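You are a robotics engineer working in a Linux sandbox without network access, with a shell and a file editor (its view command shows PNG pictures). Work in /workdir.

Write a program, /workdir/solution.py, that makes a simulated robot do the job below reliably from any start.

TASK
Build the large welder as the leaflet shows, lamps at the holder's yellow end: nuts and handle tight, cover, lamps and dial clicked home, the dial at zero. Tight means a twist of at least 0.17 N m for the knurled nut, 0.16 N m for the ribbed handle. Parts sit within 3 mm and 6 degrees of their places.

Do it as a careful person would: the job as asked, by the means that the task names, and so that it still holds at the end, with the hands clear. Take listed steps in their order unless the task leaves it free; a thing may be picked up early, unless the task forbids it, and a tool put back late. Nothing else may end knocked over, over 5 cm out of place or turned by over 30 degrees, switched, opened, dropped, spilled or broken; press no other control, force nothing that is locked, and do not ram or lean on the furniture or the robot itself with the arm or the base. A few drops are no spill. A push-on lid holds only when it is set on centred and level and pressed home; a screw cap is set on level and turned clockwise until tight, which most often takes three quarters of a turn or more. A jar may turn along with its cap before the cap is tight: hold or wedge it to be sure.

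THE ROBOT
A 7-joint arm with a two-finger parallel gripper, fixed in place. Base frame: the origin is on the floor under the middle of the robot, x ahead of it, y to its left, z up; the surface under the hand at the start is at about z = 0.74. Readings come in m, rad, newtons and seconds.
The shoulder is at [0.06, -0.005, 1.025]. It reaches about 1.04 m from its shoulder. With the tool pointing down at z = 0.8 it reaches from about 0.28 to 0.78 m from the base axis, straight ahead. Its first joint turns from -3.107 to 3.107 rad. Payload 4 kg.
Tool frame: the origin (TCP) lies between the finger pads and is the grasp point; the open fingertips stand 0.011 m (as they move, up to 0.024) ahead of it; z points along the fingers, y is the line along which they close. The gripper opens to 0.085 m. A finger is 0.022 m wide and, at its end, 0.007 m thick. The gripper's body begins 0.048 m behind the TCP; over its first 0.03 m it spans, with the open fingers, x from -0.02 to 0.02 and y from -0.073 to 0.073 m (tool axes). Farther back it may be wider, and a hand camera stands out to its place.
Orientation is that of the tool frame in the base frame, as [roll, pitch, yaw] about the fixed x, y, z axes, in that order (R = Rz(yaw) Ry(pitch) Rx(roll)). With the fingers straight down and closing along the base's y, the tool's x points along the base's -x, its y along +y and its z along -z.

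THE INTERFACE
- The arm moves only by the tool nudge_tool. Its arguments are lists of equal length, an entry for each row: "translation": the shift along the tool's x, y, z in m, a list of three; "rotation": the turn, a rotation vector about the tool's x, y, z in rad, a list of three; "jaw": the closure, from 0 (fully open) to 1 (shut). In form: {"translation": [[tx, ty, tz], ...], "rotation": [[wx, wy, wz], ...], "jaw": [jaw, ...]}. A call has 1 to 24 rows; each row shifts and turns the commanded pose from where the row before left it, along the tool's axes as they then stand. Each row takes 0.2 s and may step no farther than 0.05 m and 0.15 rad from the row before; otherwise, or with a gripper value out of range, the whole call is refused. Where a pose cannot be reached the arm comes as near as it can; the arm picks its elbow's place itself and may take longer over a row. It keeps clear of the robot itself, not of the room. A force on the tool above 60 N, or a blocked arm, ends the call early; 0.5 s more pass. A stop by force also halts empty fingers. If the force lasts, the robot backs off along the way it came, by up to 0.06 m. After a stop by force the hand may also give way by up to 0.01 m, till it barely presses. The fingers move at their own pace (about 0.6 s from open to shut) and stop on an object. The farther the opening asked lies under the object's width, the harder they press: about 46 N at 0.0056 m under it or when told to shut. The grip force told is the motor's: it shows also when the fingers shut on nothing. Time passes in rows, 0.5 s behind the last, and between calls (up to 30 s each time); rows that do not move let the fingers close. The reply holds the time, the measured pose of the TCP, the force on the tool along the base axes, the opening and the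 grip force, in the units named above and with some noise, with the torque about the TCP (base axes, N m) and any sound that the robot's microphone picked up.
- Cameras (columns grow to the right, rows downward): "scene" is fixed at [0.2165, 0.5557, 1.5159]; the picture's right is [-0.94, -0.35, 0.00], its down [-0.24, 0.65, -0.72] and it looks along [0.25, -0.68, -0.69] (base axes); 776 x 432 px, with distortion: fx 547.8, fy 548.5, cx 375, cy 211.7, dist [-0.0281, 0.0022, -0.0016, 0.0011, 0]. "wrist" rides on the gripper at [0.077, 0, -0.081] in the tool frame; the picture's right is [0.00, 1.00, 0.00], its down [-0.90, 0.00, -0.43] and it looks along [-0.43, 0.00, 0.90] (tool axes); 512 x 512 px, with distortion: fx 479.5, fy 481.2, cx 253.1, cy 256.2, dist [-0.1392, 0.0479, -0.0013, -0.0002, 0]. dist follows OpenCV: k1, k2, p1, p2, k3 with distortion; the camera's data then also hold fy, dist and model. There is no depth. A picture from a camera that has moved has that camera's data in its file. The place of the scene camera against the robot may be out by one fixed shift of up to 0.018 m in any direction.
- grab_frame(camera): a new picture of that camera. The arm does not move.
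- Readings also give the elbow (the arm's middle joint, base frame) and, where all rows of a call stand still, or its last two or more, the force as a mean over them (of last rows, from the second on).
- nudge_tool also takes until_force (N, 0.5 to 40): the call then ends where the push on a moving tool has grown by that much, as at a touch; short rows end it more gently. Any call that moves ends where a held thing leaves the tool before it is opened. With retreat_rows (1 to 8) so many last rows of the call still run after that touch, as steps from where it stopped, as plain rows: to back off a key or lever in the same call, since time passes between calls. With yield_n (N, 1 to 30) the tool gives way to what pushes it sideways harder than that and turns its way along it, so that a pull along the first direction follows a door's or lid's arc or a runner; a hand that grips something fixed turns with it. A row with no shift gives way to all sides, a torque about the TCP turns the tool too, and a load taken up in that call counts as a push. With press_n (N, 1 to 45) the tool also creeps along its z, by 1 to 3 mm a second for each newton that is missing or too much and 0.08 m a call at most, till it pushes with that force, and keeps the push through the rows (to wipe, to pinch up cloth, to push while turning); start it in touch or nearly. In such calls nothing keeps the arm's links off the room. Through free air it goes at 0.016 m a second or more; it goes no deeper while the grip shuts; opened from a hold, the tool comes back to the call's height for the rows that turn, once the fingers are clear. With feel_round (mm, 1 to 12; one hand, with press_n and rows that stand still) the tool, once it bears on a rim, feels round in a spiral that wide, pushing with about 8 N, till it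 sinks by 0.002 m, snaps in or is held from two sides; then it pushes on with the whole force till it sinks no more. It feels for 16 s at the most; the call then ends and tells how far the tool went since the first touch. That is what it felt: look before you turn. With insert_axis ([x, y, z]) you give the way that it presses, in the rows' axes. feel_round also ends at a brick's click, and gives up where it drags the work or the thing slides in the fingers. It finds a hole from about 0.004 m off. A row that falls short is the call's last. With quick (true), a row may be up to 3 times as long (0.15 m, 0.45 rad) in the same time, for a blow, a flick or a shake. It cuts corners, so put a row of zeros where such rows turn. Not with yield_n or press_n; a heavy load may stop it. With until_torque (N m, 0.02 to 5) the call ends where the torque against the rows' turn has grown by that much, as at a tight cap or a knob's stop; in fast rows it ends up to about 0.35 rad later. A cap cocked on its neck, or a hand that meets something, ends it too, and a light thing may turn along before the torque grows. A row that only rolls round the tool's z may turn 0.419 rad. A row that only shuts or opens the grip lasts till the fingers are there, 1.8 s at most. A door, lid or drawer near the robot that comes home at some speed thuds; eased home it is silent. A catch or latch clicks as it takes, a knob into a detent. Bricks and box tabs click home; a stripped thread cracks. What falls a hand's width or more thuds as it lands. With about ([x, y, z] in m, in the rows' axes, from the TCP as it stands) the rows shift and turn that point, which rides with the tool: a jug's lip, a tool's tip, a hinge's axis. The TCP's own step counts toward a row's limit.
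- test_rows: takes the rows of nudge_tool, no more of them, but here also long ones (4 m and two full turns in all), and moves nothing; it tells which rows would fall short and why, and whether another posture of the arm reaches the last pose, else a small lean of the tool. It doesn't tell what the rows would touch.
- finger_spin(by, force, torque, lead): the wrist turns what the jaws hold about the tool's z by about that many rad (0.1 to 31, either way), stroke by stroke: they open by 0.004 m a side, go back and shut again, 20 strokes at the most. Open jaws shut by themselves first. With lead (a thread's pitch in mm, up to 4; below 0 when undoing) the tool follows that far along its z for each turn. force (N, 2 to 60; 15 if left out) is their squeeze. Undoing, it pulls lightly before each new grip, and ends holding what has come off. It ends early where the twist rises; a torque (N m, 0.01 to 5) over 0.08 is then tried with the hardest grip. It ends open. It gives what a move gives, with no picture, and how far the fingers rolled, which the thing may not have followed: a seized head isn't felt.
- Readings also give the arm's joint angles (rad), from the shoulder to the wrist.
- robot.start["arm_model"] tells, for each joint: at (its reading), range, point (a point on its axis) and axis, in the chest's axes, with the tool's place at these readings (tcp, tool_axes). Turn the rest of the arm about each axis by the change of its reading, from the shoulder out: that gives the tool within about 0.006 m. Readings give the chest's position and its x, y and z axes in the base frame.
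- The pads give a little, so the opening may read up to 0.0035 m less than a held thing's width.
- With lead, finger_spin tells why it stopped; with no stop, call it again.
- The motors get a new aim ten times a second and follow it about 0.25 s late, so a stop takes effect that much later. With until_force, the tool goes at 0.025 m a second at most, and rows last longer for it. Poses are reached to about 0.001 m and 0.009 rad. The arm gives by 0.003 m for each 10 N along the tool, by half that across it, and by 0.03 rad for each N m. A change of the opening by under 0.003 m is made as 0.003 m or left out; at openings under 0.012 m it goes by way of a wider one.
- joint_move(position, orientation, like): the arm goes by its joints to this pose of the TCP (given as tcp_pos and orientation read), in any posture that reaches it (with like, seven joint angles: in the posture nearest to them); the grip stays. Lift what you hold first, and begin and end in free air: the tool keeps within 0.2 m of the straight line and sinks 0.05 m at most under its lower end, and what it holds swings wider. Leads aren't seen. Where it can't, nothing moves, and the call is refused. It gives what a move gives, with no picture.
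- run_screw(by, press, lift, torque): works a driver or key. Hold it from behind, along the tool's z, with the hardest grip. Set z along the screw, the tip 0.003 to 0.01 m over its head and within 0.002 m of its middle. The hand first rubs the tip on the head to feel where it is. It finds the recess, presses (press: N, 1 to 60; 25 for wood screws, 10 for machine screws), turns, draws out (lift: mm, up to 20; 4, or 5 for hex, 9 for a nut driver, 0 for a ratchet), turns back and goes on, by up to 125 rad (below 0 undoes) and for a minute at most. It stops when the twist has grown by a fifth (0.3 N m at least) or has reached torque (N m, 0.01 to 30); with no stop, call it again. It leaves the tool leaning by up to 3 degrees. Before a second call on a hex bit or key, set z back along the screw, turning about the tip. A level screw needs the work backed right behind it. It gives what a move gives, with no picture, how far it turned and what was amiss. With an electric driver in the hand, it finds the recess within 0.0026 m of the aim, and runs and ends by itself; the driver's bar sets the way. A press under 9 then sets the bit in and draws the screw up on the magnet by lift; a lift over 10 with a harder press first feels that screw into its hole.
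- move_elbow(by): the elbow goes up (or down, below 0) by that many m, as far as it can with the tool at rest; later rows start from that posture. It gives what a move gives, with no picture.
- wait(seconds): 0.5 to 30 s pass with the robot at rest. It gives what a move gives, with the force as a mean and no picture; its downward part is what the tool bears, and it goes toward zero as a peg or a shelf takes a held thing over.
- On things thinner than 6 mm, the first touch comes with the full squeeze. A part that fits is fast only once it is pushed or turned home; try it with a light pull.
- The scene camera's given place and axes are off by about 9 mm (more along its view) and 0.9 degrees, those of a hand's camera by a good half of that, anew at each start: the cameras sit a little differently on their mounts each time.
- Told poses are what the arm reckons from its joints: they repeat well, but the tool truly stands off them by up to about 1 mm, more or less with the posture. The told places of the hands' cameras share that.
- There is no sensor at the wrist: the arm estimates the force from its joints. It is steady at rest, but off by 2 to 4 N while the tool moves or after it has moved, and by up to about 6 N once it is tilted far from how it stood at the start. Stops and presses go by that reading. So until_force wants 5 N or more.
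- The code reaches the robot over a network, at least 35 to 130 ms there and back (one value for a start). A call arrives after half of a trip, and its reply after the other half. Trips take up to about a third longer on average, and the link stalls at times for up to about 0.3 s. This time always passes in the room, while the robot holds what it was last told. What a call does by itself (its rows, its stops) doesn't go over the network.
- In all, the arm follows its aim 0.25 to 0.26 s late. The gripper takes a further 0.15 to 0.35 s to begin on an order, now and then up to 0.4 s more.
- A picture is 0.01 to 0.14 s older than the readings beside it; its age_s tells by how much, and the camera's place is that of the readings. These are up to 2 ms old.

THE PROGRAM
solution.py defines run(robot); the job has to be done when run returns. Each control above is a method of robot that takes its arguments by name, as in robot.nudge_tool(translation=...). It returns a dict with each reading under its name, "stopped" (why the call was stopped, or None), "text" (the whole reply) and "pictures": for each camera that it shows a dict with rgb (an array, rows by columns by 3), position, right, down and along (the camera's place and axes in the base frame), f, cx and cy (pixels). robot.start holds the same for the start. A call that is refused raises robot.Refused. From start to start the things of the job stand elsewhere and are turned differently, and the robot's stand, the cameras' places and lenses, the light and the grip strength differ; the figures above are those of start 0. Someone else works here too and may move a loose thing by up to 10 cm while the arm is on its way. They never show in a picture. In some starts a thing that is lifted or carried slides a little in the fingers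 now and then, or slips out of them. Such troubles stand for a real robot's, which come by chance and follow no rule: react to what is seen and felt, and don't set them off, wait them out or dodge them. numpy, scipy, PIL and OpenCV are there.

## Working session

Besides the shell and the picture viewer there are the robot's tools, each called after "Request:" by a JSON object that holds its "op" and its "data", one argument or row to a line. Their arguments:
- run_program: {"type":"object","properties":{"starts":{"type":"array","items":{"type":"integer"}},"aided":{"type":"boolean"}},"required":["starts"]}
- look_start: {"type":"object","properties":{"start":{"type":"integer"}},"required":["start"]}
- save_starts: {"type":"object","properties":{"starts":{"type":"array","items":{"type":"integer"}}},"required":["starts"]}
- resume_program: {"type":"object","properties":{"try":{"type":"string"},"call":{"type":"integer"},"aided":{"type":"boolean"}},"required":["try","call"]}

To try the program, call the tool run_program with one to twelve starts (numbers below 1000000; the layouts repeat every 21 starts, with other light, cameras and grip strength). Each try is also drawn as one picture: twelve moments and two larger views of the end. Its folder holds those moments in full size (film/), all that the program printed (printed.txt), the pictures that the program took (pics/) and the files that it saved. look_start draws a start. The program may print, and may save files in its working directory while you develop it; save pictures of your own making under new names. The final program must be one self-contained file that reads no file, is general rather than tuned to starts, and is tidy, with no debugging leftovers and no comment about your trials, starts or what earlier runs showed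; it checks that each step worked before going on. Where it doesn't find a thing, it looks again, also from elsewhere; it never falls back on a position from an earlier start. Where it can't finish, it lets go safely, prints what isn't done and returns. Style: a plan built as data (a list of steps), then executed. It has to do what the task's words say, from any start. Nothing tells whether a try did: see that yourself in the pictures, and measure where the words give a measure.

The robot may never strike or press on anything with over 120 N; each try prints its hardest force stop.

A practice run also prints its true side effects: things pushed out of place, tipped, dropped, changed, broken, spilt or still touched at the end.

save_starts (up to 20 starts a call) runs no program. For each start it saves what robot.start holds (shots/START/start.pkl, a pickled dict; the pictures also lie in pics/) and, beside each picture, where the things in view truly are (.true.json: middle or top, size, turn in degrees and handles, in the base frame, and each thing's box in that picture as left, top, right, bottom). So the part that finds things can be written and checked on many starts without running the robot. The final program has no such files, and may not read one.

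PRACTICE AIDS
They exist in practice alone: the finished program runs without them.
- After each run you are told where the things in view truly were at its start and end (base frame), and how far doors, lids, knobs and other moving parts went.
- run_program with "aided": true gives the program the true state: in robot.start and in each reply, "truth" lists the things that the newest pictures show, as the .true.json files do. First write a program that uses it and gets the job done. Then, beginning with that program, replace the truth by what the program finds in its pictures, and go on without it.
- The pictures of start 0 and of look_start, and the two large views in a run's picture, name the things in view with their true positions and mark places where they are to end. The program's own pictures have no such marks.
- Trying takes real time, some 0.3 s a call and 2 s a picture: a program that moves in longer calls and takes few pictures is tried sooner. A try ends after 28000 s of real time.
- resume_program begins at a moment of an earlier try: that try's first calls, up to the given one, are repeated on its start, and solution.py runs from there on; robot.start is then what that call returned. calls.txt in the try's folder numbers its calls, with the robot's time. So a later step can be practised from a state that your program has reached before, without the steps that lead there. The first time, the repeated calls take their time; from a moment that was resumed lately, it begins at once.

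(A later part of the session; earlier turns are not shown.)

```bash
cd /workdir; cat src/p3_arm.py
```

```text
# ---------------------------------------------------------------- the arm

SHOULDER = np.array([0.06, 0.0, 1.025])
UPPER, FORE, HAND = 0.4208, 0.3143, 0.3095
OPEN = 0.085
FLIP = turn(PI * X)
JOINT_LOW, JOINT_HIGH = np.array([[-2.6, -0.6, -1, 0.12, -2.6, -1.4, -2.9], [2.6, 2.1, 1, 2.5, 2.6, 2.04, 2.9]])
RESERVE = np.array([0.1, 0.1, 0, 0.14, 0.1, 0.08, 0.17])


class Trouble(Exception):
    """Something that the present attempt can't get past."""


def joints_for(tool, reserve=RESERVE, like=np.zeros(7)):
    """Joint angles with the elbow straight up, or None where they come too near their limits.
    The wrist may bend either way; the one nearer to like is taken."""
    wrist = tool[:3, 3] - HAND * tool[:3, 2] - SHOULDER
    bend = (wrist @ wrist - UPPER ** 2 - FORE ** 2) / (2 * UPPER * FORE)
    if abs(bend) >= 1:
        return None
    base, elbow = heading(wrist), np.arccos(bend)
    lift = np.arctan2(norm(wrist[:2]), wrist[2]) - np.arctan2(FORE * np.sin(elbow), UPPER + FORE * bend)
    M = turn(-(lift + elbow) * Y) @ turn(-base * Z) @ tool
    roll, pitch, spin = -heading(M[:, 2]), np.arccos(np.clip(M[2, 2], -1, 1)), np.arctan2(M[2, 1], M[2, 0])
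    ways = np.array([[base, lift, 0, elbow, roll, pitch, spin],
                     [base, lift, 0, elbow, wrap(roll + PI), -pitch, wrap(spin + PI)]])
    ways = ways[((ways >= JOINT_LOW + reserve) & (ways <= JOINT_HIGH - reserve)).all(1) & (True, abs(roll) > 2.1)]
    return min(ways, key=lambda joints: abs(joints - like)[4:].sum(), default=None)


def tool_for(q):
    return (pose(SHOULDER) @ turn(q[0] * Z) @ turn(q[1] * Y) @ pose(UPPER * Z) @ turn(q[3] * Y) @ pose(FORE * Z)
            @ turn(-q[4] * Z) @ turn(q[5] * Y) @ pose(HAND * Z) @ turn((PI - q[6]) * Z))


def between(A, B, share):
    return pose(A[:3, 3] + share * (B - A)[:3, 3], (A @ turn(share * rotvec(inv(A) @ B)))[:3, :3])


def straight(A, B, step):
    distance, angle = apart(A, B)
    count = max(1, int(np.ceil(max(distance / step, angle / min(0.14, 8 * step)))))
    return [between(A, B, (k + 1) / count) for k in range(count)]


def raised(T, height):
    return pose(height * Z) @ T


def backed(tool, distance):
    return tool @ pose(-distance * Z)


def gazing(target, yaw, tilt, distance):
    """The tool pose that centres target in the picture, the camera leaning out on the side yaw."""
    return pose(target) @ turn(yaw * Z) @ turn(tilt * Y) @ FLIP @ turn(PI / 2 * Z) @ pose(-distance * Z) @ inv(CAMERA)


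def within_reach(tool):
    """The pose, or one shifted as little as needed toward the middle of the arm's range."""
    way = outward(heading(tool[:3, 3] - SHOULDER))
    for shift in sorted(0.015 * np.arange(-20, 10), key=abs):
        if joints_for(pose(shift * way) @ tool, RESERVE * (shift != 0)) is not None:
            return pose(shift * way) @ tool
    return tool


class Arm:
    """The robot's controls, in terms of poses in the base frame. Rows are relative to the pose
    last commanded, so that is kept track of as aim."""

    def __init__(self, robot):
        self.robot, self.reading = robot, robot.start
        self.aim, self.aim_known = self.tool, False
        self.opening, self.clicked = min(OPEN, self.width), False

    @property
    def tool(self):
        return pose(self.reading["tcp_pos"], Rotation.from_euler("xyz", self.reading["orientation"]).as_matrix())

    @property
    def width(self):
        return self.reading["gripper_width"]

    @property
    def joints(self):
        return np.array(self.reading["joint angles"])

    @property
    def force(self):
        return np.array(self.reading["wrist_force"])

    @property
    def stopped(self):
        return self.reading["stopped"] or ""

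    def read(self, reply):
        self.reading = reply
        self.clicked |= any(sound in str(reply.get("heard")) for sound in ("snap", "click"))

    def call(self, control, **arguments):
        """Runs a control that moves the tool in its own way."""
        self.read(getattr(self.robot, control)(**arguments))
        self.aim, self.aim_known = self.tool, False

    def follow(self, poses, **options):
        """Moves through the poses, a row for each; False if it was stopped on the way."""
        for first in range(0, len(poses), 24):
            chain = [self.aim] + poses[first:first + 24]
            steps = [inv(a) @ b for a, b in itertools.pairwise(chain)]
            self.read(self.robot.nudge_tool(
                translation=[step[:3, 3].tolist() for step in steps],
                rotation=[rotvec(step).tolist() for step in steps],
                jaw=[float(1 - self.opening / OPEN)] * len(steps), **options))
            self.aim = chain[-1]
            if self.stopped:
                "as was asked" in self.reading["stopped"] or log("  STOP", self.reading["stopped"][:70], off(self.tool, self.aim), self.force)  #DEV
                passed = [T for a, b in itertools.pairwise(chain) for T in straight(a, b, 0.0005)]
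                self.aim = min(passed, key=lambda T: apart(T, self.tool) @ np.array([1, 0.1]))
                self.aim_known = False
                return False
        return True

    def move(self, goal, step=0.01, rest=0, **options):
        return self.follow(straight(self.aim, goal, step) + [goal] * rest, **options)

    def push(self, force, rows=2, **options):
        """Presses straight down, where the tool stands."""
        attitude = self.aim[:3, :3]
        self.follow([self.aim] * rows, press_n=force, insert_axis=(-attitude[2]).tolist(), **options)
        self.aim, self.aim_known = pose(self.tool[:3, 3], attitude), False

    def come_to_rest(self):
        """In free air: waits till the tool stands, and draws aim toward where it does."""
        before = self.aim
        for _ in range(4):
            if apart(self.tool, before) @ np.array([1, 0.1]) < 0.002:
                break
            before = self.tool
            self.follow([self.aim] * 2)
        self.aim, self.aim_known = between(self.aim, self.tool, 0.4 if self.aim_known else 0.9), True

    def set_jaws(self, opening):
        self.opening = float(np.clip(opening, 0, OPEN))
        self.follow([self.aim] * 2)

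    def swing(self, goal):
        """Goes to a pose by the joints, into the posture with the elbow up; False if refused."""
        try:
            self.call("joint_move", position=goal[:3, 3].tolist(), like=joints_for(goal, 0).tolist(),
                      orientation=Rotation.from_matrix(goal[:3, :3]).as_euler("xyz").tolist())
        except self.robot.Refused as refusal:
            log("refused", refusal)  #DEV
            return False
        if apart(self.tool, goal)[0] < 0.003:
            self.aim, self.aim_known = goal, True
        return True

    def unwind(self):
        """From any posture to the one with the elbow up and the camera facing outward."""
        side = heading(self.tool[:3, 3] - SHOULDER)
        home = tool_for([side, 0.1, 0, 1.6, 0, PI - 1.7, 0])
        for _ in range(4):
            if self.swing(home) and abs(self.joints[2]) < 0.4:
                return
            self.move(pose(tool_for([side, 0, 0, 1.65, 0, PI - 1.65, 0])[:3, 3], self.aim[:3, :3]), 0.04)
            self.call("move_elbow", by=0.2)
        raise Trouble("the arm can't get into its working posture")


# ---------------------------------------------------------------- keeping clear

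@dataclass
class Grip:
    """The tool's pose in a part's frame, the part's width, and the opening that passes it.
    A rough grip closes askew, so that the part turns in it."""
    tool: np.ndarray
    width: float
    opening: float
    rough: bool = False


def hand_at(tool, width):
    return [Thing(kind, tool) for kind in (jaws(round(width, 3), BULK), PALM, WRIST)]


def headroom(movers):
    """Height of the lowest point of these things above the bench."""
    return min((mover.shape.wires @ mover.pose[2, :3]).min() + mover.pose[2, 3] for mover in movers) - TABLE


def clearance(movers, things, enough):
    for mover, thing in itertools.product(movers, things):
        if enough > 0 and norm(mover.centre - thing.centre) < mover.shape.radius + thing.shape.radius + enough:
            enough = gap(mover, thing, enough)
    return enough


def route(start, posture, goal, width, things, load=None):
    """Rows from start (joints at posture) to goal that keep clear, as low as may be and slower near things.
    load is a thing in the hand, its pose given in the tool frame."""
    def room(tool):
        movers = hand_at(tool, width) + ([Thing(load.kind, tool @ load.pose)] if load else [])
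        return clearance(movers, things, min(0.05, headroom(movers)))

    ends = [(end, min(room(end), 0.02)) for end in (start, goal)]

    def leg(A, qa, B, qb, widening):
        plumb = norm((A - B)[:2, 3]) < 0.1 and apart(A, B)[1] < 0.05
        by_joints = qa is not None and qb is not None and max(abs(qb - qa)) > 0.45 and not plumb
        rows, share = [A], 0.0

        def at(t):
            return tool_for(qa + t * (qb - qa)) if by_joints else between(A, B, t)

        while share < 1:
            free = room(rows[-1])
            if free < min(0.02, *(0.6 * own + widening * apart(rows[-1], end)[0] - 0.002 for end, own in ends)):
                return None
            distance, angle = apart(at(share), at(share + 0.01))
            pace = np.clip(0.008 + 0.8 * free, 0.008, 0.046)
            share = min(1, share + 0.01 / max(distance / pace, angle / min(0.135, 5 * pace), 1e-6))
            rows += straight(rows[-1], at(share), 0.049)
        return rows[1:]

    top, final = max(start[2, 3], goal[2, 3]), joints_for(goal, like=posture / 2)
    final = posture if final is None else final
    for widening, rise in itertools.product((0.15, 0.02), (None, 0, 0.03, 0.06, 0.1, 0.15, 0.2, 0.26)):
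        stops = [] if rise is None else [within_reach(raised(T, top + rise - T[2, 3])) for T in (start, goal)]
        if any(joints_for(stop, 0) is None for stop in stops):
            continue
        rows, chain = [], [start, *stops, goal]
        joints = [joints_for(T, 0, posture if 2 * k < len(chain) else final) for k, T in enumerate(chain)]
        for (A, qa), (B, qb) in itertools.pairwise(zip(chain, joints)):
            piece = leg(A, qa, B, qb, widening) if max(apart(A, B)) > 1e-5 else []
            if piece is None:
                break
            rows += piece
        else:
            return rows
    return None


def spun(T, count):
    return [T @ turn(2 * PI * k / count * Z) for k in range(count)]


def lean_of(tool):
    return np.degrees(np.arccos(np.clip(-tool[2, 2], -1, 1)))


def closings(part):
    """Lines along which the pads can close on a part: frame (y along the line), width, cost."""
    kind = part.kind
    height, _, *widths = np.array(kind.hold) * MM
    height = max(height - 0.007, 0.002) if part.pose[2, 2] < -0.5 else height
    frames = spun(pose(height * Z), 1 if kind.same == 0 else 24 if kind.alike > 4 else 2 * len(widths))
    lines = [(frame, widths[k % len(widths)], 0.5 * (k % len(widths))) for k, frame in enumerate(frames)]
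    length = kind.shape.high[0 if kind.same else slice(None), 2].max()
    if length < (0.075 if kind.same else 0.03) and abs(part.pose[2, 2]) < 0.5:
        lines += [(pose(length / 2 * Z) @ turn(side * PI / 2 * X), length, 1.5) for side in SIDES]
    if kind.shape.radius > 0.06 and abs(part.pose[2, 0]) > 0.5:
        upper = pose((0.045 * np.sign(part.pose[2, 0]), 0, min(height, 0.045)))
        lines += [(frame, widths[0], 3) for frame in spun(upper, 2)]
    return lines


def stances(part):
    """Poses that the part may be taken in, with their costs: a round one is the same all
    round, and a flat-sided one rocks into line with slightly slanting pads."""
    if part.kind.same == 0:
        return [(T, 0) for T in spun(part.pose, 24)]
    up = part.kind.hold[0] * MM * Z
    return [(part.pose @ pose(up) @ turn(rock * X) @ pose(-up), 30 * abs(rock)) for rock in (0, 0.1, -0.1, 0.2, -0.2)]


def lump(part):
    """The upright cylinder that encloses the part as it lies."""
    points = place(part.pose, part.shape.wires) / MM
    (x, y), radius = cv2.minEnclosingCircle(np.float32(points[:, :2]))
    low, height = points[:, 2].min(), np.ptp(points[:, 2])
    middle = np.median(points[:, 2]) - low
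    kind = Kind("lump", Shape(rod(radius, 0, height, BLACK)), same=0, hold=(middle, 6, 2 * radius))
    return Thing(kind, pose(np.array([x, y, low]) * MM))


def plan_carry(part, goals, things, start, stroke=0.03, most_lean=60):
    """The best way to take the part and bring it to one of the goal poses, which it enters from
    stroke above. Gives the tool's pose for taking it, the grip and the goal; or None."""
    deepest, here, rooms = part.kind.hold[1] * MM, joints_for(start), {}

    def reachable(poses, base, limit, slant=0.28):
        for T, cost in poses:
            tool = T @ base
            lean = lean_of(tool)
            joints = joints_for(tool) if lean < limit + 3 and abs(tool[2, 1]) < slant else None
            if joints is not None:
                strain = 0.2 * abs(joints[6]) + max(0, abs(joints[6]) - 1.5) + 3 * max(0, 0.6 - joints[3]) + 3 * abs(tool[2, 1])
                yield T, joints, cost + strain + lean / 25 + (lean / 45) ** 2

    def room(tool, grip, lift):
        key = (tool.tobytes(), grip.opening)
        if key not in rooms:
            free = 0.006 if headroom(hand_at(tool, grip.width)[:2]) > 0.001 else -1
            for stance, width in [(tool, grip.opening), (tool, grip.width),
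                                  *[(backed(tool, d), grip.opening) for d in (0.015, 0.03, 0.045)],
                                  *[(raised(tool, d), grip.width) for d in (lift / 2, lift)]]:
                if free > 0.0008:
                    free = clearance(hand_at(stance, width), things, free) if joints_for(stance) is not None else -1
            for height, start in itertools.product((0.06, 0.1, 0.14), (tool, backed(tool, 0.045))):
                if free > 0.0008:
                    free = clearance(hand_at(raised(start, height), grip.opening), things, free + height / 30) - height / 30
            way_out = free > 0.0008 and joints_for(within_reach(raised(backed(tool, 0.045), 0.1)), 0) is not None
            rooms[key] = free if way_out else -1
        return rooms[key]

    def embraces(grip):
        key = grip.tool.tobytes()
        if key not in rooms:
            rooms[key] = clearance(hand_at(grip.tool, grip.width + 0.007), [Thing(part.kind, np.eye(4))], 0.002) > 0.001
        return rooms[key]

    options = []
    for (frame, width, extra), tilt in itertools.product(closings(part), np.radians(np.arange(-180, 180, 15))):
        base = frame @ turn(tilt * Y) @ FLIP @ pose(-tip_ahead(width) * Z)
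        takes = list(reachable(stances(part), base, 62, 0.55))
        gives = list(reachable([(goal, 0) for goal in goals], base, most_lean)) if takes else []
        for (T, qt, taking), (goal, qg, giving) in itertools.product(takes, gives):
            travel = 0.25 * norm(qg - qt) + (0 if here is None else 0.1 * norm(qt - here))
            options.append((extra + taking + giving + travel, base, width, T, goal))
    pads = sorted((2 * (1 - depth / deepest) + 120 * abs(aside) + 1.0 * (play < 0.01), depth, aside, play)
                  for depth in np.linspace(deepest, 2.5 * MM, 5) for aside in (0, 0.004, -0.004, 0.007, -0.007)
                  for play in (0.012, 0.006) if depth > 0.5 * abs(aside))
    best, lowest = None, np.inf
    for cost, base, width, T, goal in sorted(options, key=lambda option: option[0]):
        for extra, depth, aside, play in pads:
            if cost + extra >= lowest or len(rooms) > 6000:
                break
            grip = Grip(base @ pose((aside, 0, depth)), width, min(OPEN, width + play))
            taking = room(T @ grip.tool, grip, 0.03) if embraces(grip) else -1
            giving = room(goal @ grip.tool, grip, stroke) if taking > 0.0008 else -1
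            total = cost + extra + 500 * (0.006 - taking) + 300 * max(0, 0.003 - giving)
            if giving > 0.0008 and total < lowest:
                best, lowest = (T @ grip.tool, grip, goal), total
    return best
```

```bash
cd /workdir; cat src/p4_bench.py
```

```text
# ---------------------------------------------------------------- knowing the bench

WORK_LOW, WORK_HIGH = np.array([-0.3, -0.54, 0]), np.array([0.37, 0.54, 0])  # about the holder
SURE_SCORE, GOOD_SCORE = 0.42, 0.5


def blue_spot(picture):
    """Where the largest blue patch of a picture lies on the bench, or None."""
    red, green, blue = picture["rgb"].astype(float).transpose(2, 0, 1)
    mask = (blue > 1.8 * red) & (blue > 1.5 * green) & (blue > 30)
    _, _, stats, middles = cv2.connectedComponentsWithStats(np.uint8(mask))
    camera = camera_pose(picture)
    for index in np.argsort(-stats[1:, 4]) + 1:
        ray = camera[:3, :3] @ inv(lens_of(picture)[0]) @ np.r_[middles[index], 1]
        depth = (TABLE + 0.02 - camera[2, 3]) / ray[2]
        point = camera[:3, 3] + depth * ray
        if stats[index, 4] * (depth / picture["f"]) ** 2 > 0.002 and 0.3 < norm(point[:2]) < 0.85 and point[0] > 0.3:
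            return point
    return None


class Bench:
    """The things on the bench as they are known, and the looking that keeps them known."""

    def __init__(self, arm):
        self.arm, self.things, self.load, self.latest = arm, [], None, None
        self.mount, self.offset, self.tone = np.eye(4), np.zeros(3), None

    def others(self, *left_out):
        return [thing for thing in self.things if thing not in left_out]

    def around(self, thing):
        """The things that may hide part of this one, the one in the hand included."""
        held = [Thing(self.load.kind, self.arm.tool @ self.load.pose)] if self.load else []
        return beside(thing, self.things) + held

    def unload(self, at, score):
        """Notes that the thing in the hand has left it."""
        self.latest, self.load = Thing(self.load.kind, at, score), None
        self.things.append(self.latest)

    def go(self, goal, rest=2):
        rows = route(self.arm.aim, self.arm.joints, goal, max(self.arm.width, self.arm.opening), self.things, self.load)
        if rows is None:
            raise Trouble("there is no clear way for the hand")
        if not self.arm.follow(rows + [goal] * rest):
            raise Trouble("the hand was stopped on its way")
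        if rest > 1:
            self.arm.come_to_rest()

    def photograph(self):
        picture = self.arm.robot.grab_frame(camera="wrist")["pictures"]["wrist"]
        return picture, self.arm.tool, min(OPEN, self.arm.width)

    def develop(self, picture, _, width):
        tool = pose(-self.offset) @ camera_pose(picture) @ inv(CAMERA)
        view = View(picture, tool, width, self.tone, self.mount)
        record(self, picture, view)  #DEV
        return view

    def snap(self):
        return self.develop(*self.photograph())

    def viewpoint(self, target, yaw, tilt, distance, unlike=()):
        """A free pose near the wished one that shows the target, from another side than unlike."""
        blockers = [thing for thing in self.things if 0.012 < thing.distance([target])[0] < 0.2]
        options = grid((0, 0.5, -0.5, 1.1, -1.1, 1.8, -1.8), np.arange(-0.8, 0.95, 0.1), (1, 1.2, 1.45, 1.8))
        sights = np.array([turn((yaw + aside) * Z)[:3, :3] @ turn(lean * Y)[:3, 2] for aside, lean, _ in options])
        costs = abs(options - (0, tilt, 1)) @ (0.9, 1, 1)
        for view in unlike:
            costs += 8 * np.maximum(0, 0.5 - norm(sights + view.pose[:3, 2], axis=1))
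        for aside, lean, scale in options[np.argsort(costs)]:
            tool = gazing(target, yaw + aside, lean, distance * scale)
            if joints_for(tool) is None:
                continue
            camera, hand = tool @ CAMERA, hand_at(tool, self.arm.opening)
            hidden = any(thing.cast(camera[:3, 3], camera[None, :3, 2])[0][0] < distance * scale - 0.02 for thing in blockers)
            if not hidden and clearance(hand, self.things, min(0.025, headroom(hand))) >= 0.025:
                return tool
        raise Trouble("there is no place to look from")

    def look(self, target, yaw, distance, tilts=(-0.05, 0.55)):
        views = []
        for tilt in tilts:
            self.go(self.viewpoint(target, yaw, tilt, distance, views))
            views.append(self.snap())
        return views

    def sweep(self, middle):
        """Photographs the whole work area from above, row by row."""
        shots = []
        for row, x in enumerate((0.24, 0.03, -0.18)):
            for y in np.linspace(-0.47, 0.47, 6)[::(-1) ** row]:
                target = np.array([middle[0] + x, middle[1] + y, TABLE])
                out = target - SHOULDER
                tilt = np.clip(1.6 * (0.6 - norm(out[:2])), -0.5, 0.3)
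                self.go(within_reach(gazing(target, heading(out), tilt, 0.4 / np.cos(tilt))), rest=1)
                shots.append(self.photograph())
        return shots

    def find_holder(self):
        """Roughly where the holder is: from the scene camera, or else from the hand."""
        robot = self.arm.robot
        middle = blue_spot(robot.grab_frame(camera="scene")["pictures"]["scene"])
        for side in (0, -0.6, 0.6):
            if middle is None:
                self.go(gazing(0.55 * outward(side) + TABLE * Z, side, 0.1, 0.45))
                middle = blue_spot(self.photograph()[0])
        if middle is None:
            raise Trouble("the holder isn't to be seen")
        return middle

    def survey(self):
        """Calibrates the hand camera on the holder and finds all the things."""
        middle = self.find_holder()
        shots = self.sweep(middle)
        for yaw, tilt in ((1.6, 0.5), (0.0, 0.6), (0.0, 0.0), (-1.6, 0.5)):
            self.go(within_reach(gazing(middle, yaw, tilt, 0.28)), rest=3)
            shots.append(self.photograph())
        self.tone = bench_tone(shots[-2][0]["rgb"])
        self.offset = np.median([(camera_pose(picture) @ inv(CAMERA) - tool)[:3, 3] for picture, tool, _ in shots], axis=0)
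        views = [self.develop(*shot) for shot in shots]
        guesses = scan(HOLDER, *resting(HOLDER), views[-4:], middle - 0.08, middle + 0.08, 1)
        if not guesses:
            raise Trouble("the holder isn't where it seemed to be")
        self.holder = max(variants(guesses[0]), key=lambda option: colour_score(option, views[-4:]))
        self.holder.loose = False
        self.mount = calibrate(self.holder, best_views(self.holder, views, 9))
        for view in views:
            view.remount(self.mount)
        log("holder", desc(rate(self.holder, views[-4:])), "mount", off(self.mount, np.eye(4)), self.offset * 1000)  #DEV
        self.things = [self.holder]
        self.take_stock(views)

    def sightings(self, thing, views):
        """The views in which nothing hides the top of the thing."""
        top = thing.centre + 0.9 * (place(thing.pose, thing.shape.corners)[:, 2].max() - thing.centre[2]) * Z
        return [view for view in views if view.shows(top[None])[0]
                and all(other.cast(view.eye, (top - view.eye)[None])[0][0] > 1 for other in self.others(thing))]

    def take_stock(self, views):
        """Finds the things that aren't known, or are no longer in their places, in pictures of the whole work area."""
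        for thing in self.things:
            clear = self.sightings(thing, views)
            if thing.loose and clear and settle(thing, clear, beside(thing, self.things)).score < LEAST_SCORE:
                thing.score = 0
        self.things = [thing for thing in self.things if thing.score or not thing.loose]
        for view, thing in itertools.product(views, self.things):
            view.explain(thing)
        area = self.holder.centre + WORK_LOW, self.holder.centre + WORK_HIGH
        rounds = [(group, False, GOOD_SCORE) for group in GROUPS] + [(sum(GROUPS, ()), True, LEAST_SCORE)]
        for group, fallen, least in rounds:
            wanted = [kind for kind in group for _ in range(kind.count - sum(thing.kind is kind for thing in self.things))]
            found = search(wanted, views, *area, self.things, fallen, least)
            stands = [Thing(STAND, thing.pose @ inv(turn(np.radians(LEAFLET.rests[0]) * Y)))
                      for thing in found if thing.kind is LEAFLET]
            for view, stand in itertools.product(views, stands):
                view.explain(stand)
            self.things += found + stands
        for thing in self.things:
            thing.loose &= bool(thing.kind.hold)
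            self.ground(thing)
        log("stock", "; ".join(desc(thing) for thing in self.things))  #DEV

    def ground(self, thing):
        """Sets a loose thing down on what lies under its middle."""
        if thing.loose:
            origin = thing.centre + (headroom([thing]) + TABLE + 0.008 - thing.centre[2]) * Z
            drops = [other.cast(origin, -Z[None])[0][0] for other in beside(thing, self.things, 0.0)]
            floor = origin[2] - min([drop for drop in drops if drop > 0] + [origin[2] - TABLE])
            rise = floor - TABLE - headroom([thing])
            if abs(rise) < 0.006:
                thing.pose = raised(thing.pose, rise)

    def refresh(self, views, part, reach):
        """Brings a part and the loose things within reach of it up to date. One that isn't found gets score 0."""
        middle, options = part.centre, {}
        near = [thing for thing in self.things if thing.distance([middle])[0] < reach + 0.15]
        for thing in near:
            if thing is part or thing.loose and thing.distance([middle])[0] < reach and self.sightings(thing, views) == views:
                seen = settle(thing, views, beside(thing, self.things))
                log("  seen", desc(seen), off(seen.pose, thing.pose), np.array([100 * rate(fit(v, views), views).score for v in variants(seen)]) if 1 < len(variants(seen)) < 5 else "")  #DEV
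                if thing is part or seen.score < GOOD_SCORE:
                    options[thing] = seen
                else:
                    self.adopt(thing, seen)
        for view, thing in itertools.product(views, near):
            if thing not in options:
                view.explain(thing)
        doubtful = not part.score or any(seen.score < GOOD_SCORE for seen in options.values())
        reach = reach + 0.1 if doubtful else 0.015
        found = search([thing.kind for thing in options], views, middle - reach, middle + reach,
                       self.others(*options), True, SURE_SCORE, options.values())
        for thing in options:
            same = [seen for seen in found if seen.kind is thing.kind]
            seen = min(same, key=lambda seen: norm(seen.centre - thing.centre), default=Thing(thing.kind, thing.pose))
            found = [other for other in found if other is not seen]
            apart(seen.pose, options[thing].pose)[0] > 0.002 and log("  SOUGHT", desc(seen))  #DEV
            self.adopt(thing, seen)

    def adopt(self, thing, seen):
        thing.pose, thing.score = seen.pose, seen.score
        self.ground(thing)

    def locate(self, part, yaw):
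        """Measures a part from close by, looking farther round where it isn't in its place."""
        close = 0.15 + 1.2 * part.shape.radius
        for _ in range(5):
            before, distance = part.centre, close if part.score else 0.36
            try:
                views = self.look(before, yaw, distance)
            except Trouble:
                part.score = 0
                raise
            self.refresh(views, part, 0.06 if part.score else 0.14)
            if part.score and distance == close and norm(part.centre - before) < 0.04:
                return True
            if not part.score and distance != close:
                break
        return False

    def choose(self, kind):
        """The loose part of this kind to take next. While any is missing, the whole bench is searched first."""
        def parts():
            return [thing for thing in self.things if thing.kind is kind and thing.loose]

        if not parts() or any(thing.loose and not thing.score for thing in self.things):
            self.take_stock([self.develop(*shot) for shot in self.sweep(self.holder.centre)])
        if not parts():
            raise Trouble(f"no {kind.name} is to be seen")
        return max(parts(), key=lambda part: (part is self.latest, part.score > SURE_SCORE,
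                                              clearance([part], self.others(part), 0.05)))

    def free_spot(self, part):
        """A place on the bench, well within reach, with room round it."""
        spots = self.holder.centre * (1, 1, 0) + grid(np.arange(-0.22, 0.1, 0.02), np.arange(-0.36, 0.37, 0.02), [0])
        room = np.min([thing.distance(spots + (TABLE + 0.01) * Z) for thing in self.others(part)], axis=0)
        merit = (np.minimum(room, 0.07 + part.shape.radius) - 0.3 * abs(norm(spots, axis=1) - 0.52)
                 - 0.03 * norm(spots - part.centre, axis=1))
        return spots[np.argmax(merit)]
```

```bash
cd /workdir; cat src/p5_job.py
```

```text
# ---------------------------------------------------------------- the job

@dataclass
class Step:
    """A part goes to its seat, given in mm in the frame of a thing fitted before it (but centred
    on axis, if that names one), and is guided over the last stroke mm. One that is then clicked
    home, or screwed to a twist in N m, first stands about proud mm above its seat."""
    name: str
    kind: Kind
    base: str
    seat: tuple
    stroke: float
    proud: float = 0.0
    click: bool = False
    twist: float = 0.0
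    axis: str = ""


PLAN = [
    Step("plate", PLATE, "holder", (0, 0, 8), 28),
    Step("probe", PROBE, "plate", (0, 0, 38), 32),
    Step("first heater", HEATER, "plate", (-27, 0, 22), 48),
    Step("second heater", HEATER, "plate", (27, 0, 22), 48),
    Step("first ceramic spacer", CERAMIC, "plate", (-STUD, 0, 70), 60),
    Step("second ceramic spacer", CERAMIC, "plate", (STUD, 0, 70), 60),
    Step("heat shield", SHIELD, "plate", (0, 0, 81), 36),
    Step("first short spacer", SPACER, "plate", (-STUD, 0, 96), 34),
    Step("second short spacer", SPACER, "plate", (STUD, 0, 96), 34),
    Step("flange", FLANGE, "plate", (0, 0, 110), 20),
    Step("first nut", NUT, "plate", (-STUD, 0, 118), 12, proud=6, twist=0.17),
    Step("second nut", NUT, "plate", (STUD, 0, 118), 12, proud=6, twist=0.17),
    Step("thermostat", THERMOSTAT, "flange", (-26.9, 0, 8), 4),
    Step("cooler", COOLER, "flange", (17, 0, 8), 4),
    Step("cover", COVER, "flange", (0, 0, 8), 38, proud=1.5, click=True),
    Step("dial", DIAL, "cover", (-26.9, 0, 28), 11, proud=1.5, click=True, axis="thermostat"),
    Step("white lamp", WHITE_LAMP, "cover", (-59, -14, 18.9), 9.1, proud=1.5, click=True),
    Step("red lamp", RED_LAMP, "cover", (-59, 14, 18.9), 9.1, proud=1.5, click=True),
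    Step("handle", HANDLE, "cover", (24, 0, 28), 12, proud=6, twist=0.16),
]
BASES = {name for step in PLAN for name in (step.base, step.axis)}
LATE_AND_SMALL = NUT, THERMOSTAT, COOLER, DIAL, WHITE_LAMP, RED_LAMP
TWIST_MARGIN = 1.45


class Hand:
    """Takes things, carries them and puts them down."""

    def __init__(self, arm, bench):
        self.arm, self.bench, self.grip, self.cleared = arm, bench, None, []

    def plan(self, part, source, goals, stroke=0.03, most_lean=60):
        """A way to carry the part from source to one of the goals; None if there is none or something lies on it."""
        others, lifted = self.bench.others(part), Thing(part.kind, raised(source, 0.008))
        if any(other.loose and gap(lifted, other, 0.001) < -0.003 for other in others):
            return None
        return plan_carry(Thing(part.kind, source), goals, others, self.arm.aim, stroke, most_lean)

    def grasp(self, part, tool, grip):
        """Checks once more that the part is there, and grips it."""
        arm, bench = self.arm, self.bench
        arm.opening = grip.opening
        bench.go(backed(tool, 0.045))
        view, others = bench.snap(), bench.around(part)
        seen = rate(fit(part, [view], None, others), [view], others)
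        log("  last %.2f e%.2f" % (seen.score / part.score, edge_score(seen, [view], others)), off(seen.pose, part.pose), "lean %.0f" % lean_of(tool))  #DEV
        there = seen.score > 0.6 * part.score or edge_score(seen, [view], others) > 0.5
        if not there or apart(seen.pose, part.pose)[0] > 0.004:
            raise Trouble(f"the {part.kind.name} has moved")
        tool = between(part.pose, seen.pose, 0.6) @ inv(part.pose) @ tool
        arm.move(backed(tool, 0.025), 0.01)
        if not any(arm.move(tool, 0.004, rest=1, until_force=9) for _ in range(2)):
            arm.move(backed(tool, 0.045))
            raise Trouble(f"something is in the way of the {part.kind.name}")
        self.grip = grip
        arm.set_jaws(0)
        log("  gripped %.1f/%.1f %.0fN" % (arm.width * 1000, grip.width * 1000, arm.reading["gripper_force"]), off(arm.tool, tool))  #DEV
        if grip.rough and arm.width > 0.006:
            grip.width = arm.width
        if not -0.004 < arm.width - grip.width < 0.003:
            self.let_go()
            raise Trouble(f"the {part.kind.name} isn't gripped as planned")
        bench.things.remove(part)
        bench.load = Thing(part.kind, pose((inv(arm.tool) @ tool)[:3, 3] * (1, 0, 1)) @ inv(grip.tool))
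        self.study_load(bench.snap())

    def lift(self):
        above = raised(self.arm.aim, 0.03)
        if not self.arm.move(above, 0.006):
            self.expect_load()
            if not self.arm.move(above, 0.006):
                raise Trouble(f"the {self.bench.load.kind.name} doesn't come up")

    def study_load(self, view):
        """Measures how the part sits between the fingers. If it slides, that is mostly up or down."""
        load, tool = self.bench.load, view.tool
        held, fingers = Thing(load.kind, tool @ load.pose), [Thing(jaws(round(view.width, 3), BULK), tool)]
        ways = np.zeros((4, 6))
        ways[0, :3], ways[1, :3], ways[2, :3], ways[3, 3:] = tool[:3, 0], tool[:3, 1], Z, tool[:3, 1]
        seen = fit(held, [view], ways[:3] * [[0.0003], [0.0001], [0.0008 * bool(load.score)]], fingers)
        score = edge_score(seen, [view], fingers)
        log("  hand", off(inv(tool) @ seen.pose, load.pose).split("|")[0], "e %.2f" % score)  #DEV
        if load.score and not self.grip.rough and (score < 0.85 * load.score or norm(seen.centre - held.centre) > 0.0012):
            guesses = [Thing(load.kind, twisted(held.pose, np.array([x, 0, z, pitch]) @ ways, tool[:3, 3]))
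                       for x, z, pitch in grid((0, -0.003, 0.003), (0, -0.004), (0, -0.12, 0.12))]
            options = [fit(guess, [view], ways * [[0.001], [0.0001], [0.003], [0.08]], fingers) for guess in guesses]
            best = max(options, key=lambda option: edge_score(option, [view], fingers) - 8 * norm(option.centre - held.centre))
            log("  SLID?", off(inv(tool) @ best.pose, load.pose), "e %.2f was %.2f" % (edge_score(best, [view], fingers), load.score))  #DEV
            if edge_score(best, [view], fingers) > score + 0.04:
                seen, score = best, edge_score(best, [view], fingers)
        load.pose, load.score = inv(tool) @ seen.pose, score

    def aim_for(self, goal):
        """The tool's pose that brings the held part to the goal."""
        load = self.bench.load
        if load.kind.same == 0:
            goal = goal @ turn(heading((inv(goal) @ self.arm.aim @ load.pose)[:, 0]) * Z)
        return goal @ inv(load.pose)

    def lower(self, target, beyond):
        """Goes down to beyond the target or till something bears; gives the height left."""
        arm, short = self.arm, np.inf
        for _ in range(3):
            before = short
            through = arm.move(raised(target, -beyond), 0.002, rest=1, until_force=8)
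            self.expect_load()
            short = arm.tool[2, 3] - target[2, 3]
            if through or short < 0.0015 or short > before - 0.001:
                break
        log("  down %.1f" % (short * 1000), off(arm.tool, target), arm.force)  #DEV
        return short

    def holds(self):
        return self.arm.width > self.grip.width - 0.005 and "left the tool" not in self.arm.stopped

    def expect_load(self):
        if not self.holds():
            raise Trouble(f"the {self.bench.load.kind.name} slipped out of the fingers")

    def let_go(self):
        """Opens the fingers and draws them back; a held part stays where it is."""
        arm, bench = self.arm, self.bench
        if bench.load:
            bench.unload(arm.tool @ bench.load.pose, SURE_SCORE)
        arm.set_jaws(self.grip.opening)
        arm.move(backed(arm.aim, 0.045), 0.008, rest=1)
        arm.come_to_rest()
        return bench.latest

    def set_down(self, goal):
        bench = self.bench
        bench.go(raised(goal, 0.02) @ inv(bench.load.pose))
        self.study_load(bench.snap())
        target = self.aim_for(goal)
        self.arm.move(raised(target, 0.007), 0.005)
        self.lower(target, 0.0015)
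        bench.ground(self.let_go())

    def stage(self, part, will_do):
        """Moves a part to a free place, in a pose that will do or in one that leads there."""
        kind, spot = part.kind, pose(self.bench.free_spot(part))
        rests = [T @ rest for rest in resting(kind, part.fallen) if rest[2, 2] > -0.5 for T in spun(spot, 12)]
        for _ in range(3):
            suits = [bool(will_do(rest)) for rest in rests]
            goals = [T for rest in itertools.compress(rests, suits) for T in spun(rest, 1 if kind.same else 2)]
            rests = [rest for rest, good in zip(rests, suits) if not good]
            if not goals:
                break
            plan = self.plan(part, part.pose, goals)
            if plan:
                self.shift(part, *plan)
                return True
            will_do = partial(self.plan, part, goals=goals)
        return False

    def stage_roughly(self, part):
        """Moves a part to a free place as it lies, closing on it from whatever side has room."""
        body = lump(part)
        goals = spun(pose(self.bench.free_spot(part) + TABLE * Z), 12)
        plan = body.kind.hold[2] < 75 and plan_carry(body, goals, self.bench.others(part), self.arm.aim)
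        if plan:
            tool, grip, goal = plan
            rough = Grip(inv(part.pose) @ tool, grip.width, grip.opening, True)
            self.shift(part, tool, rough, goal @ grip.tool @ inv(rough.tool))
        return bool(plan)

    def shift(self, part, tool, grip, goal):
        log("  STAGE", desc(Thing(part.kind, goal)), "ROUGH" * grip.rough)  #DEV
        self.grasp(part, tool, grip)
        self.lift()
        self.set_down(goal)

    def free_up(self, part, will_do):
        """Does something about a part that can't be fitted from where it is."""
        bench = self.bench
        if self.stage(part, will_do):
            return
        for other in sorted(beside(part, bench.things, 0.04), key=lambda other: gap(part, other, 0.05)):
            movable = other.loose and other not in self.cleared
            if movable and bench.locate(other, heading(other.centre - SHOULDER)) and self.stage(other, np.any):
                self.cleared.append(bench.latest)
                return
        if not self.stage_roughly(part):
            raise Trouble(f"the {part.kind.name} can't be gripped where it is")

    def put_aside(self):
        """Sets the held part down at a free place, turning it as little as may be."""
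        load = self.bench.load
        held = Thing(load.kind, self.arm.aim @ load.pose)
        spot = pose(self.bench.free_spot(held))
        rests = [T @ S for rest in resting(load.kind, True) for S in spun(rest, 1 if load.kind.same else 24) for T in spun(spot, 12)]
        for rest in sorted(rests, key=lambda rest: apart(rest, held.pose)[1] + 2 * Thing(load.kind, rest).fallen):
            tool = rest @ inv(load.pose)
            if joints_for(tool) is not None and headroom(hand_at(tool, self.grip.width)) > 0:
                return self.set_down(rest)
        raise Trouble(f"the {load.kind.name} can't be set down")

    def recover(self, seat):
        """Gets back to an empty hand, clear of the work, and looks for a part that has slipped out of it."""
        arm, bench = self.arm, self.bench
        lost = bench.load and not self.holds() and Thing(bench.load.kind, arm.tool @ bench.load.pose)
        if lost:
            below = pose(lost.centre * (1, 1, 0)) @ resting(lost.kind)[0]
            bench.unload(seat if norm((lost.pose - seat)[:2, 3]) < 0.006 else below, 0)
            arm.opening = self.grip.opening
        arm.move(within_reach(raised(arm.aim, np.clip(TABLE + 0.32 - arm.aim[2, 3], 0, 0.06))), 0.008, rest=2)
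        arm.come_to_rest()
        if lost:
            arm.call("wait", seconds=2)
            bench.locate(bench.latest, heading(lost.centre - SHOULDER))
        elif bench.load:
            self.put_aside()


class Job:
    """Carries out the steps of the plan."""

    def __init__(self, robot):
        self.arm = Arm(robot)
        self.bench = Bench(self.arm)
        self.hand = Hand(self.arm, self.bench)
        self.fitted = {}

    def prepare(self):
        self.arm.unwind()
        self.bench.survey()
        self.fitted["holder"] = self.bench.holder
        self.persist(self.make_room, self.bench.holder.pose)

    def make_room(self):
        """Moves a part away from the holder's side, where the growing work would bar the hand
        from it; True when there is none left to move."""
        bench, self.arm.opening = self.bench, 0.07
        for part in bench.others():
            if part.kind in LATE_AND_SMALL and gap(part, bench.holder, 0.05) < 0.033:
                if bench.locate(part, heading(part.centre - SHOULDER)) and self.hand.stage(part, np.any):
                    return False
        return True

    def seat(self, step):
        seat = self.fitted[step.base].pose @ pose(np.array(step.seat) * MM)
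        if step.axis:
            seat[:2, 3] = self.fitted[step.axis].pose[:2, 3]
        return seat

    def sits(self, step, part, height):
        """Whether the part is on its seat, the right way round and no more than height above it."""
        error = inv(self.seat(step)) @ part.pose
        askew = abs(wrap(heading(error[:, 0]) * step.kind.same)) / max(1, step.kind.same)
        return norm(error[:2, 3]) < 0.0028 and abs(error[2, 3]) < height and error[2, 2] > 0.99 and askew < 0.09

    def plan(self, step, part, source):
        """A way to fit the part straight from source, or None. One that has fallen is stood up first."""
        if Thing(part.kind, source).fallen:
            return None
        goals = spun(raised(self.seat(step), step.proud * MM * bool(step.twist)), step.kind.same or 24)
        return self.hand.plan(part, source, goals, step.stroke * MM + 0.01, 0 if step.twist else 60)

    def insert(self, step, goal):
        """Lines the held part up over its seat and lowers it in."""
        arm, bench, hand = self.arm, self.bench, self.hand
        base, stroke = self.fitted[step.base], step.stroke * MM
        seat = inv(base.pose) @ raised(goal, (self.seat(step) - goal)[2, 3])
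        enough = (step.proud + min(3, (step.stroke - step.proud) / 2)) * MM
        for _ in range(3):
            bench.go(raised(base.pose @ seat, stroke + 0.015) @ inv(bench.load.pose))
            for height in (0.007, 0.003):
                view, others = bench.snap(), bench.around(base)
                hand.study_load(view)
                fits = [fit(base, [view], share * slide(base), others, blurs)
                        for share, blurs in ((0.01, (1.5, 1, 0.8)), (0.05, (5, 4, 3, 2, 1.5, 1, 0.8)))]
                seen = fits[int(edge_score(fits[1], [view], others) > edge_score(fits[0], [view], others) + 0.03)]
                log("  base", off(seen.pose @ seat, base.pose @ seat), "wide" * (seen is fits[1]), "arm", off(view.tool, arm.aim))  #DEV
                target = hand.aim_for(seen.pose @ seat)
                arm.move(raised(target, stroke + height), 0.004, rest=2)
                arm.come_to_rest()
            short = hand.lower(target, 0.002)
            if short > enough:
                bench.snap()  #DEV
                arm.push(10, feel_round=2)
                short = arm.tool[2, 3] - target[2, 3]
                log("  FELT", off(arm.tool, target), arm.force, arm.stopped[:50])  #DEV
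            bench.snap()  #DEV
            hand.expect_load()
            if short < enough or arm.clicked:
                return
            arm.move(raised(arm.aim, stroke + 0.01 - short), 0.004, rest=2)
            arm.come_to_rest()
        raise Trouble(f"the {step.name} doesn't go in")

    def screw(self, step):
        """Spins the held part down its thread; True once it bears the twist."""
        arm = self.arm
        for _ in range(6):
            arm.call("finger_spin", by=20, lead=0.15, torque=TWIST_MARGIN * step.twist, force=20)
            log("  spin", arm.reading["fingers rolled"], arm.stopped, arm.tool[2, 3], arm.reading["wrist_torque"])  #DEV
            if "torque asked" in arm.stopped:
                log("   ", arm.reading["text"][:400].replace("\n", " | "))  #DEV
                return True
        return False

    def click(self, step, part):
        """Presses the part with the closed fingertips, harder and harder; True once it has clicked."""
        arm, bench = self.arm, self.bench
        seat = self.seat(step)
        top = place(seat, (0, 0, 0.028 if part.kind is COVER else part.shape.corners[-1, 2]))
        tool = pose(top) @ turn(heading(seat[:3, 1]) * Z) @ FLIP @ pose(-tip_ahead(0) * Z)
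        arm.opening = 0
        bench.go(raised(tool, 0.014))
        arm.move(raised(tool, -0.001), 0.002, until_force=7)
        log("  touch %.1f" % ((arm.tool - tool)[2, 3] * 1000))  #DEV
        for force in (15, 25, 35, 45):
            done = arm.clicked
            arm.push(force, rows=5)
            log("  press %d %.1f" % (force, (arm.tool - tool)[2, 3] * 1000), arm.force, arm.stopped)  #DEV
            if done:
                break
        if not arm.clicked:
            arm.move(raised(arm.aim, -0.003), 0.001)
        arm.move(raised(tool, 0.03), 0.008, rest=2)
        arm.come_to_rest()
        return arm.clicked

    def inspect(self, step, part):
        """Measures the work anew, from the bottom up, and the part on it; True if that is in its place."""
        bench, done = self.bench, [step for step in PLAN if step.name in self.fitted]
        self.arm.opening, part.pose = 0.07, self.seat(step)
        middle = bench.holder.centre * (1, 1, 0) + part.centre * Z
        views = bench.look(middle, heading(bench.holder.pose[:3, 1]), 0.19 + 0.5 * part.shape.corners[-1, 2])
        seats = [inv(self.fitted[earlier.base].pose) @ self.fitted[earlier.name].pose for earlier in done]
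        for earlier, seat in zip(done, seats):
            thing = self.fitted[earlier.name]
            thing.pose = self.fitted[earlier.base].pose @ seat
            if earlier.name in BASES:
                seen = fit(thing, views, 0.05 * slide(thing), bench.around(thing), blurs=(4, 3, 2, 1.5, 1, 0.8, 0.8))
                log("  rebase", earlier.name, off(seen.pose, thing.pose))  #DEV
                thing.pose = seen.pose
        part.pose, others = self.seat(step), bench.around(part)
        seen = settle(part, views, others, rise=0.004)
        log("  check", np.array([100 * seen.score, 100 * edge_score(seen, views, others)]), rel(seen.pose, self.seat(step)))  #DEV
        in_place = edge_score(seen, views, others) > 0.45 and self.sits(step, seen, 0.0025)
        part.pose = fit(part, views, None, others).pose if in_place else seen.pose
        return in_place

    def attempt(self, step):
        """One go at a step; False where it only got the part into a better place."""
        arm, bench, hand = self.arm, self.bench, self.hand
        if abs(arm.joints[2]) > 0.6:
            bench.go(within_reach(raised(arm.aim, max(0, 1.08 - arm.aim[2, 3]))))
            arm.swing(arm.aim)
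        arm.opening = 0.07
        part = bench.choose(step.kind)
        plan = self.plan(step, part, part.pose)
        if not bench.locate(part, heading(plan[0][:3, 0] if plan else part.centre - SHOULDER)):
            raise Trouble(f"the {part.kind.name} isn't to be found")
        seated, firm = arm.clicked or self.sits(step, part, step.proud * MM + 0.002), True
        if step.twist or not seated:
            plan = self.plan(step, part, part.pose)
            if plan is None:
                hand.free_up(part, partial(self.plan, step, part))
                return False
            hand.grasp(part, *plan[:2])
            if not seated:
                hand.lift()
                self.insert(step, plan[2])
            firm = not step.twist or self.screw(step)
            part = hand.let_go()
        if step.click:
            firm = self.click(step, part)
        if not self.inspect(step, part):
            raise Trouble(f"the {step.name} isn't in its place")
        if not firm:
            raise Trouble(f"the {step.name} isn't fast")
        part.loose, self.fitted[step.name] = False, part
        return True

    def carry_out(self, step):
        self.arm.clicked, self.hand.cleared = False, []
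        self.persist(partial(self.attempt, step), self.seat(step))

    def persist(self, attempt, seat):
        """Repeats an attempt till it tells that it is done, getting over troubles on the way."""
        troubles = []
        for _ in range(12):
            try:
                if troubles:
                    self.hand.recover(seat)
                if attempt():
                    return
            except Trouble as trouble:
                log("  TROUBLE", trouble)  #DEV
                troubles.append(str(trouble))
                if troubles.count(troubles[-1]) > 3:
                    break
        raise Trouble(troubles[-1] if troubles else "no way to grip the part was found")

    def withdraw(self):
        """Sets down what is still in the hand and takes the hand up, clear of the work."""
        if self.bench.load and self.hand.holds():
            self.hand.put_aside()
        self.bench.load = None
        self.bench.go(tool_for([heading(self.arm.aim[:3, 3] - SHOULDER), 0.1, 0, 1.5, 0, PI - 1.6, 0]))


def run(robot):
    job, left = Job(robot), list(PLAN)
    try:
        job.prepare()
        while left:
            mark(job, left)  #DEV
            job.carry_out(left[0])
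            left.pop(0)
        mark(job, left)  #DEV
    except (Trouble, robot.Refused) as trouble:
        print(f"Stopped: {trouble}. Not done: {', '.join(step.name for step in left)}.")
    try:
        job.withdraw()
    except (Trouble, robot.Refused) as trouble:
        print(f"The hand stays where it is: {trouble}.")
```

```bash
cd /workdir; export OMP_NUM_THREADS=1 OPENBLAS_NUM_THREADS=1; cat dev/s.py; cat dev/harness.py; python3 dev/s.py 018 | cut -c1-200
```

```text
# s.py RUN start [from-step-substring] [nsteps]: per-step log;  s.py RUN: only the notable lines of all starts
import sys,glob,re
run=sys.argv[1]
if len(sys.argv)>2:
    L=open(f'/workdir/runs/{run}_start{sys.argv[2]}/log.txt').read().splitlines(); on=len(sys.argv)<4; n=int(sys.argv[4]) if len(sys.argv)>4 else 1
    for l in L:
        if ' == ' in l:
            if not on and sys.argv[3] in l: on=True
            elif on and len(sys.argv)>3:
                n-=1
                if n<=0: break
        if on and 'stock' not in l: print(re.sub(r' +',' ',l[:5]+l[10:])[:150])
else:
    for d in sorted(glob.glob(f'/workdir/runs/{run}_start*'),key=lambda d:int(d.split('start')[1])):
        s=d.split('start')[1]+':'; step=''; last=''
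        for l in open(d+'/log.txt'):
            w=l.split()
            if not w: continue
            if ' == ' in l: step=''.join(x[:5] if i else x[:3] if x in('first','second') else x[:6] for i,x in enumerate(l.split('== ')[1].split(' cpu')[0].split()))
            elif len(w)>2 and w[2] in('FELT','SLID?','TROUBLE','STAGE','SOUGHT','STOP','DRAG'):
                if step!=last: s+=' <'+step+'>'; last=step
                s+=' '+(w[2].lower() if w[2]!='TROUBLE' else '!'+w[0]+' '+' '.join(w[3:])[-34:]+';')
            elif len(w)>2 and w[2]=='END': s+=' END@%s t%s cpu%s'%(step,w[1],w[4])
            elif 'Error' in l: s+=' '+l.strip()
        print(s[:700])

# ---- development harness
import pickle, time, os, traceback, json
cv2.setNumThreads(1)
np.set_printoptions(precision=1, suppress=True, linewidth=200)
_log = open('log.txt', 'w'); _rec = []; _t = [0.0, 0]; _pics = {}
def log(*a):
    print('%4d %4.0f' % (_t[1], _t[0]), *a, file=_log, flush=True)
def _dump(things): return [(t.kind.name, t.pose.copy(), t.score, t.loose) for t in things]
def record(bench, picture, view):
    _rec.append(dict(n=picture['n'], tool=view.tool, width=view.width, tone=bench.tone, mount=bench.mount, things=_dump(bench.things),
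                     load=_dump([bench.load]) if bench.load else None))
def mark(job, left):
    b = job.bench
    log('==', left[0].name if left else 'end', 'cpu %.0f' % time.process_time(), np.round(job.arm.reading['joint angles'], 2).tolist())
    pickle.dump(dict(things=_dump(b.things), fitted={k: b.things.index(v) for k, v in job.fitted.items()}, mount=b.mount, offset=b.offset, tone=b.tone,
                     left=len(left), aim=job.arm.aim, opening=job.arm.opening, call=_t[1]), open('state_%d.pkl' % _t[1], 'wb'))
    pickle.dump(_rec, open('rec.pkl', 'wb'))
class _Robot:
    def __init__(self, robot): self._r = robot; self.start = robot.start; self.Refused = robot.Refused
    def __getattr__(self, name):
        def f(**k):
            _t[1] += 1
            r = getattr(self._r, name)(**k)
            _t[0] = r.get('t', _t[0])
            if 'wrist' in r.get('pictures', {}): _pics[len(_pics)] = 1; r['pictures']['wrist']['n'] = (len(_pics), _t[1])
            if r.get('truth'): _truth.append((_t[1], r['truth']))
            for k in r:
                if k not in _usual and k != 'taken' and not k.startswith(('stopped in', 'the tool went', 'fingers rolled', 'strokes')): log('  EXTRA', k, str(r[k])[:150])
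            return r
        return f
_truth = []
_usual = ('stopped,text,t,tcp_pos,orientation,wrist_force,wrist_torque,gripper_width,gripper_force,joint angles,elbow,pictures,truth,mean force,chest position,chest axes,' "joints allow a turn about the tool's z of").split(',')
_run = run
def run(robot):
    global PLAN
    if os.path.exists('/workdir/dev/resume.txt'):
        s = pickle.load(open(open('/workdir/dev/resume.txt').read().strip(), 'rb'))
        _t[1] = s['call']; PLAN = PLAN[len(PLAN) - s['left']:]
        def prepare(job):
            b = job.bench; K = {k.name: k for k in sum(GROUPS, (HOLDER, STAND))}
            b.things = [Thing(K[n], T, sc, lo) for n, T, sc, lo in s['things']]; b.holder = b.things[0]
            job.fitted = {k: b.things[i] for k, i in s['fitted'].items()}
            b.mount, b.offset, b.tone = s['mount'], s['offset'], s['tone']; job.arm.aim, job.arm.opening = s['aim'], s['opening']
        Job.prepare = prepare
    if os.path.exists('/workdir/dev/survey_only'): PLAN = []
    try:
        _run(_Robot(robot))
    except Exception:
        log(traceback.format_exc()); print(traceback.format_exc()[-600:])
    log('END cpu %.0f' % time.process_time())
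    pickle.dump(_rec, open('rec.pkl', 'wb')); pickle.dump(_truth, open('truth.pkl', 'wb'))
21: stage stage <secheate> slid? <flange> slid? <firnut> slid? <secnut> stage <thermo> felt <whitelamp> stage <redlamp> stage sought <handle> stage stage END@end t1599 cpu180
22: <secceramspace> !175 the ceramic spacer has moved; sought slid? <secshortspace> !261 the short spacer isn't to be found; !298 no short spacer is to be seen; stage <firnut> stage <thermo> felt <coo
23: <firheate> slid? <firceramspace> slid? <heatshiel> slid? <secshortspace> slid? <firnut> stage <thermo> felt <dial> !497 the dial isn't in its place; !511 the dial isn't in its place; !525 the dial
26: <heatshiel> slid? <firshortspace> stop felt <thermo> felt <cooler> slid? <dial> slid? <whitelamp> stage sought stop felt <redlamp> stage sought stage <handle> stage END@end t1586 cpu225
28: <flange> stop !281 the hand was stopped on its way; sought <secnut> stage stop !356 the hand was stopped on its way; sought <thermo> felt <cooler> felt !450 the cooler isn't in its place; slid? fe
30: stage stage slid? <plate> slid? <thermo> felt <cooler> slid? felt <whitelamp> stage sought felt felt felt !571 the white lamp doesn't go in; <redlamp> stage <handle> stage stage END@end t1742 cpu2
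31: <plate> slid? <thermo> !365 hermostat isn't gripped as planned; !382 hermostat isn't gripped as planned; !399 hermostat isn't gripped as planned; !416 hermostat isn't gripped as planned; END@therm
33: <firnut> stage <thermo> !390 the thermostat isn't in its place; !399 the thermostat isn't in its place; !408 the thermostat isn't in its place; !417 the thermostat isn't in its place; END@thermo t
36: <probe> sought <secceramspace> sought sought <heatshiel> stop felt <secshortspace> sought <thermo> stop felt <cooler> felt <cover> slid? <whitelamp> stage <redlamp> stage stage sought <handle> sta
37: <firceramspace> !150 the ceramic spacer has moved; sought <firnut> stage <thermo> felt <cooler> slid? <dial> stage slid? <whitelamp> stage sought <redlamp> stage <handle> sought stage stage END@en
38: <firnut> stage <thermo> sought felt <cooler> slid? felt felt <dial> !501 the dial isn't in its place; !515 the dial isn't in its place; !529 the dial isn't in its place; !543 the dial isn't in its
39: <firheate> slid? <secceramspace> slid? <firshortspace> slid? <secshortspace> slid? <thermo> felt <cooler> !403 the cooler isn't in its place; slid? felt slid? felt felt !454 the cooler doesn't go 
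```

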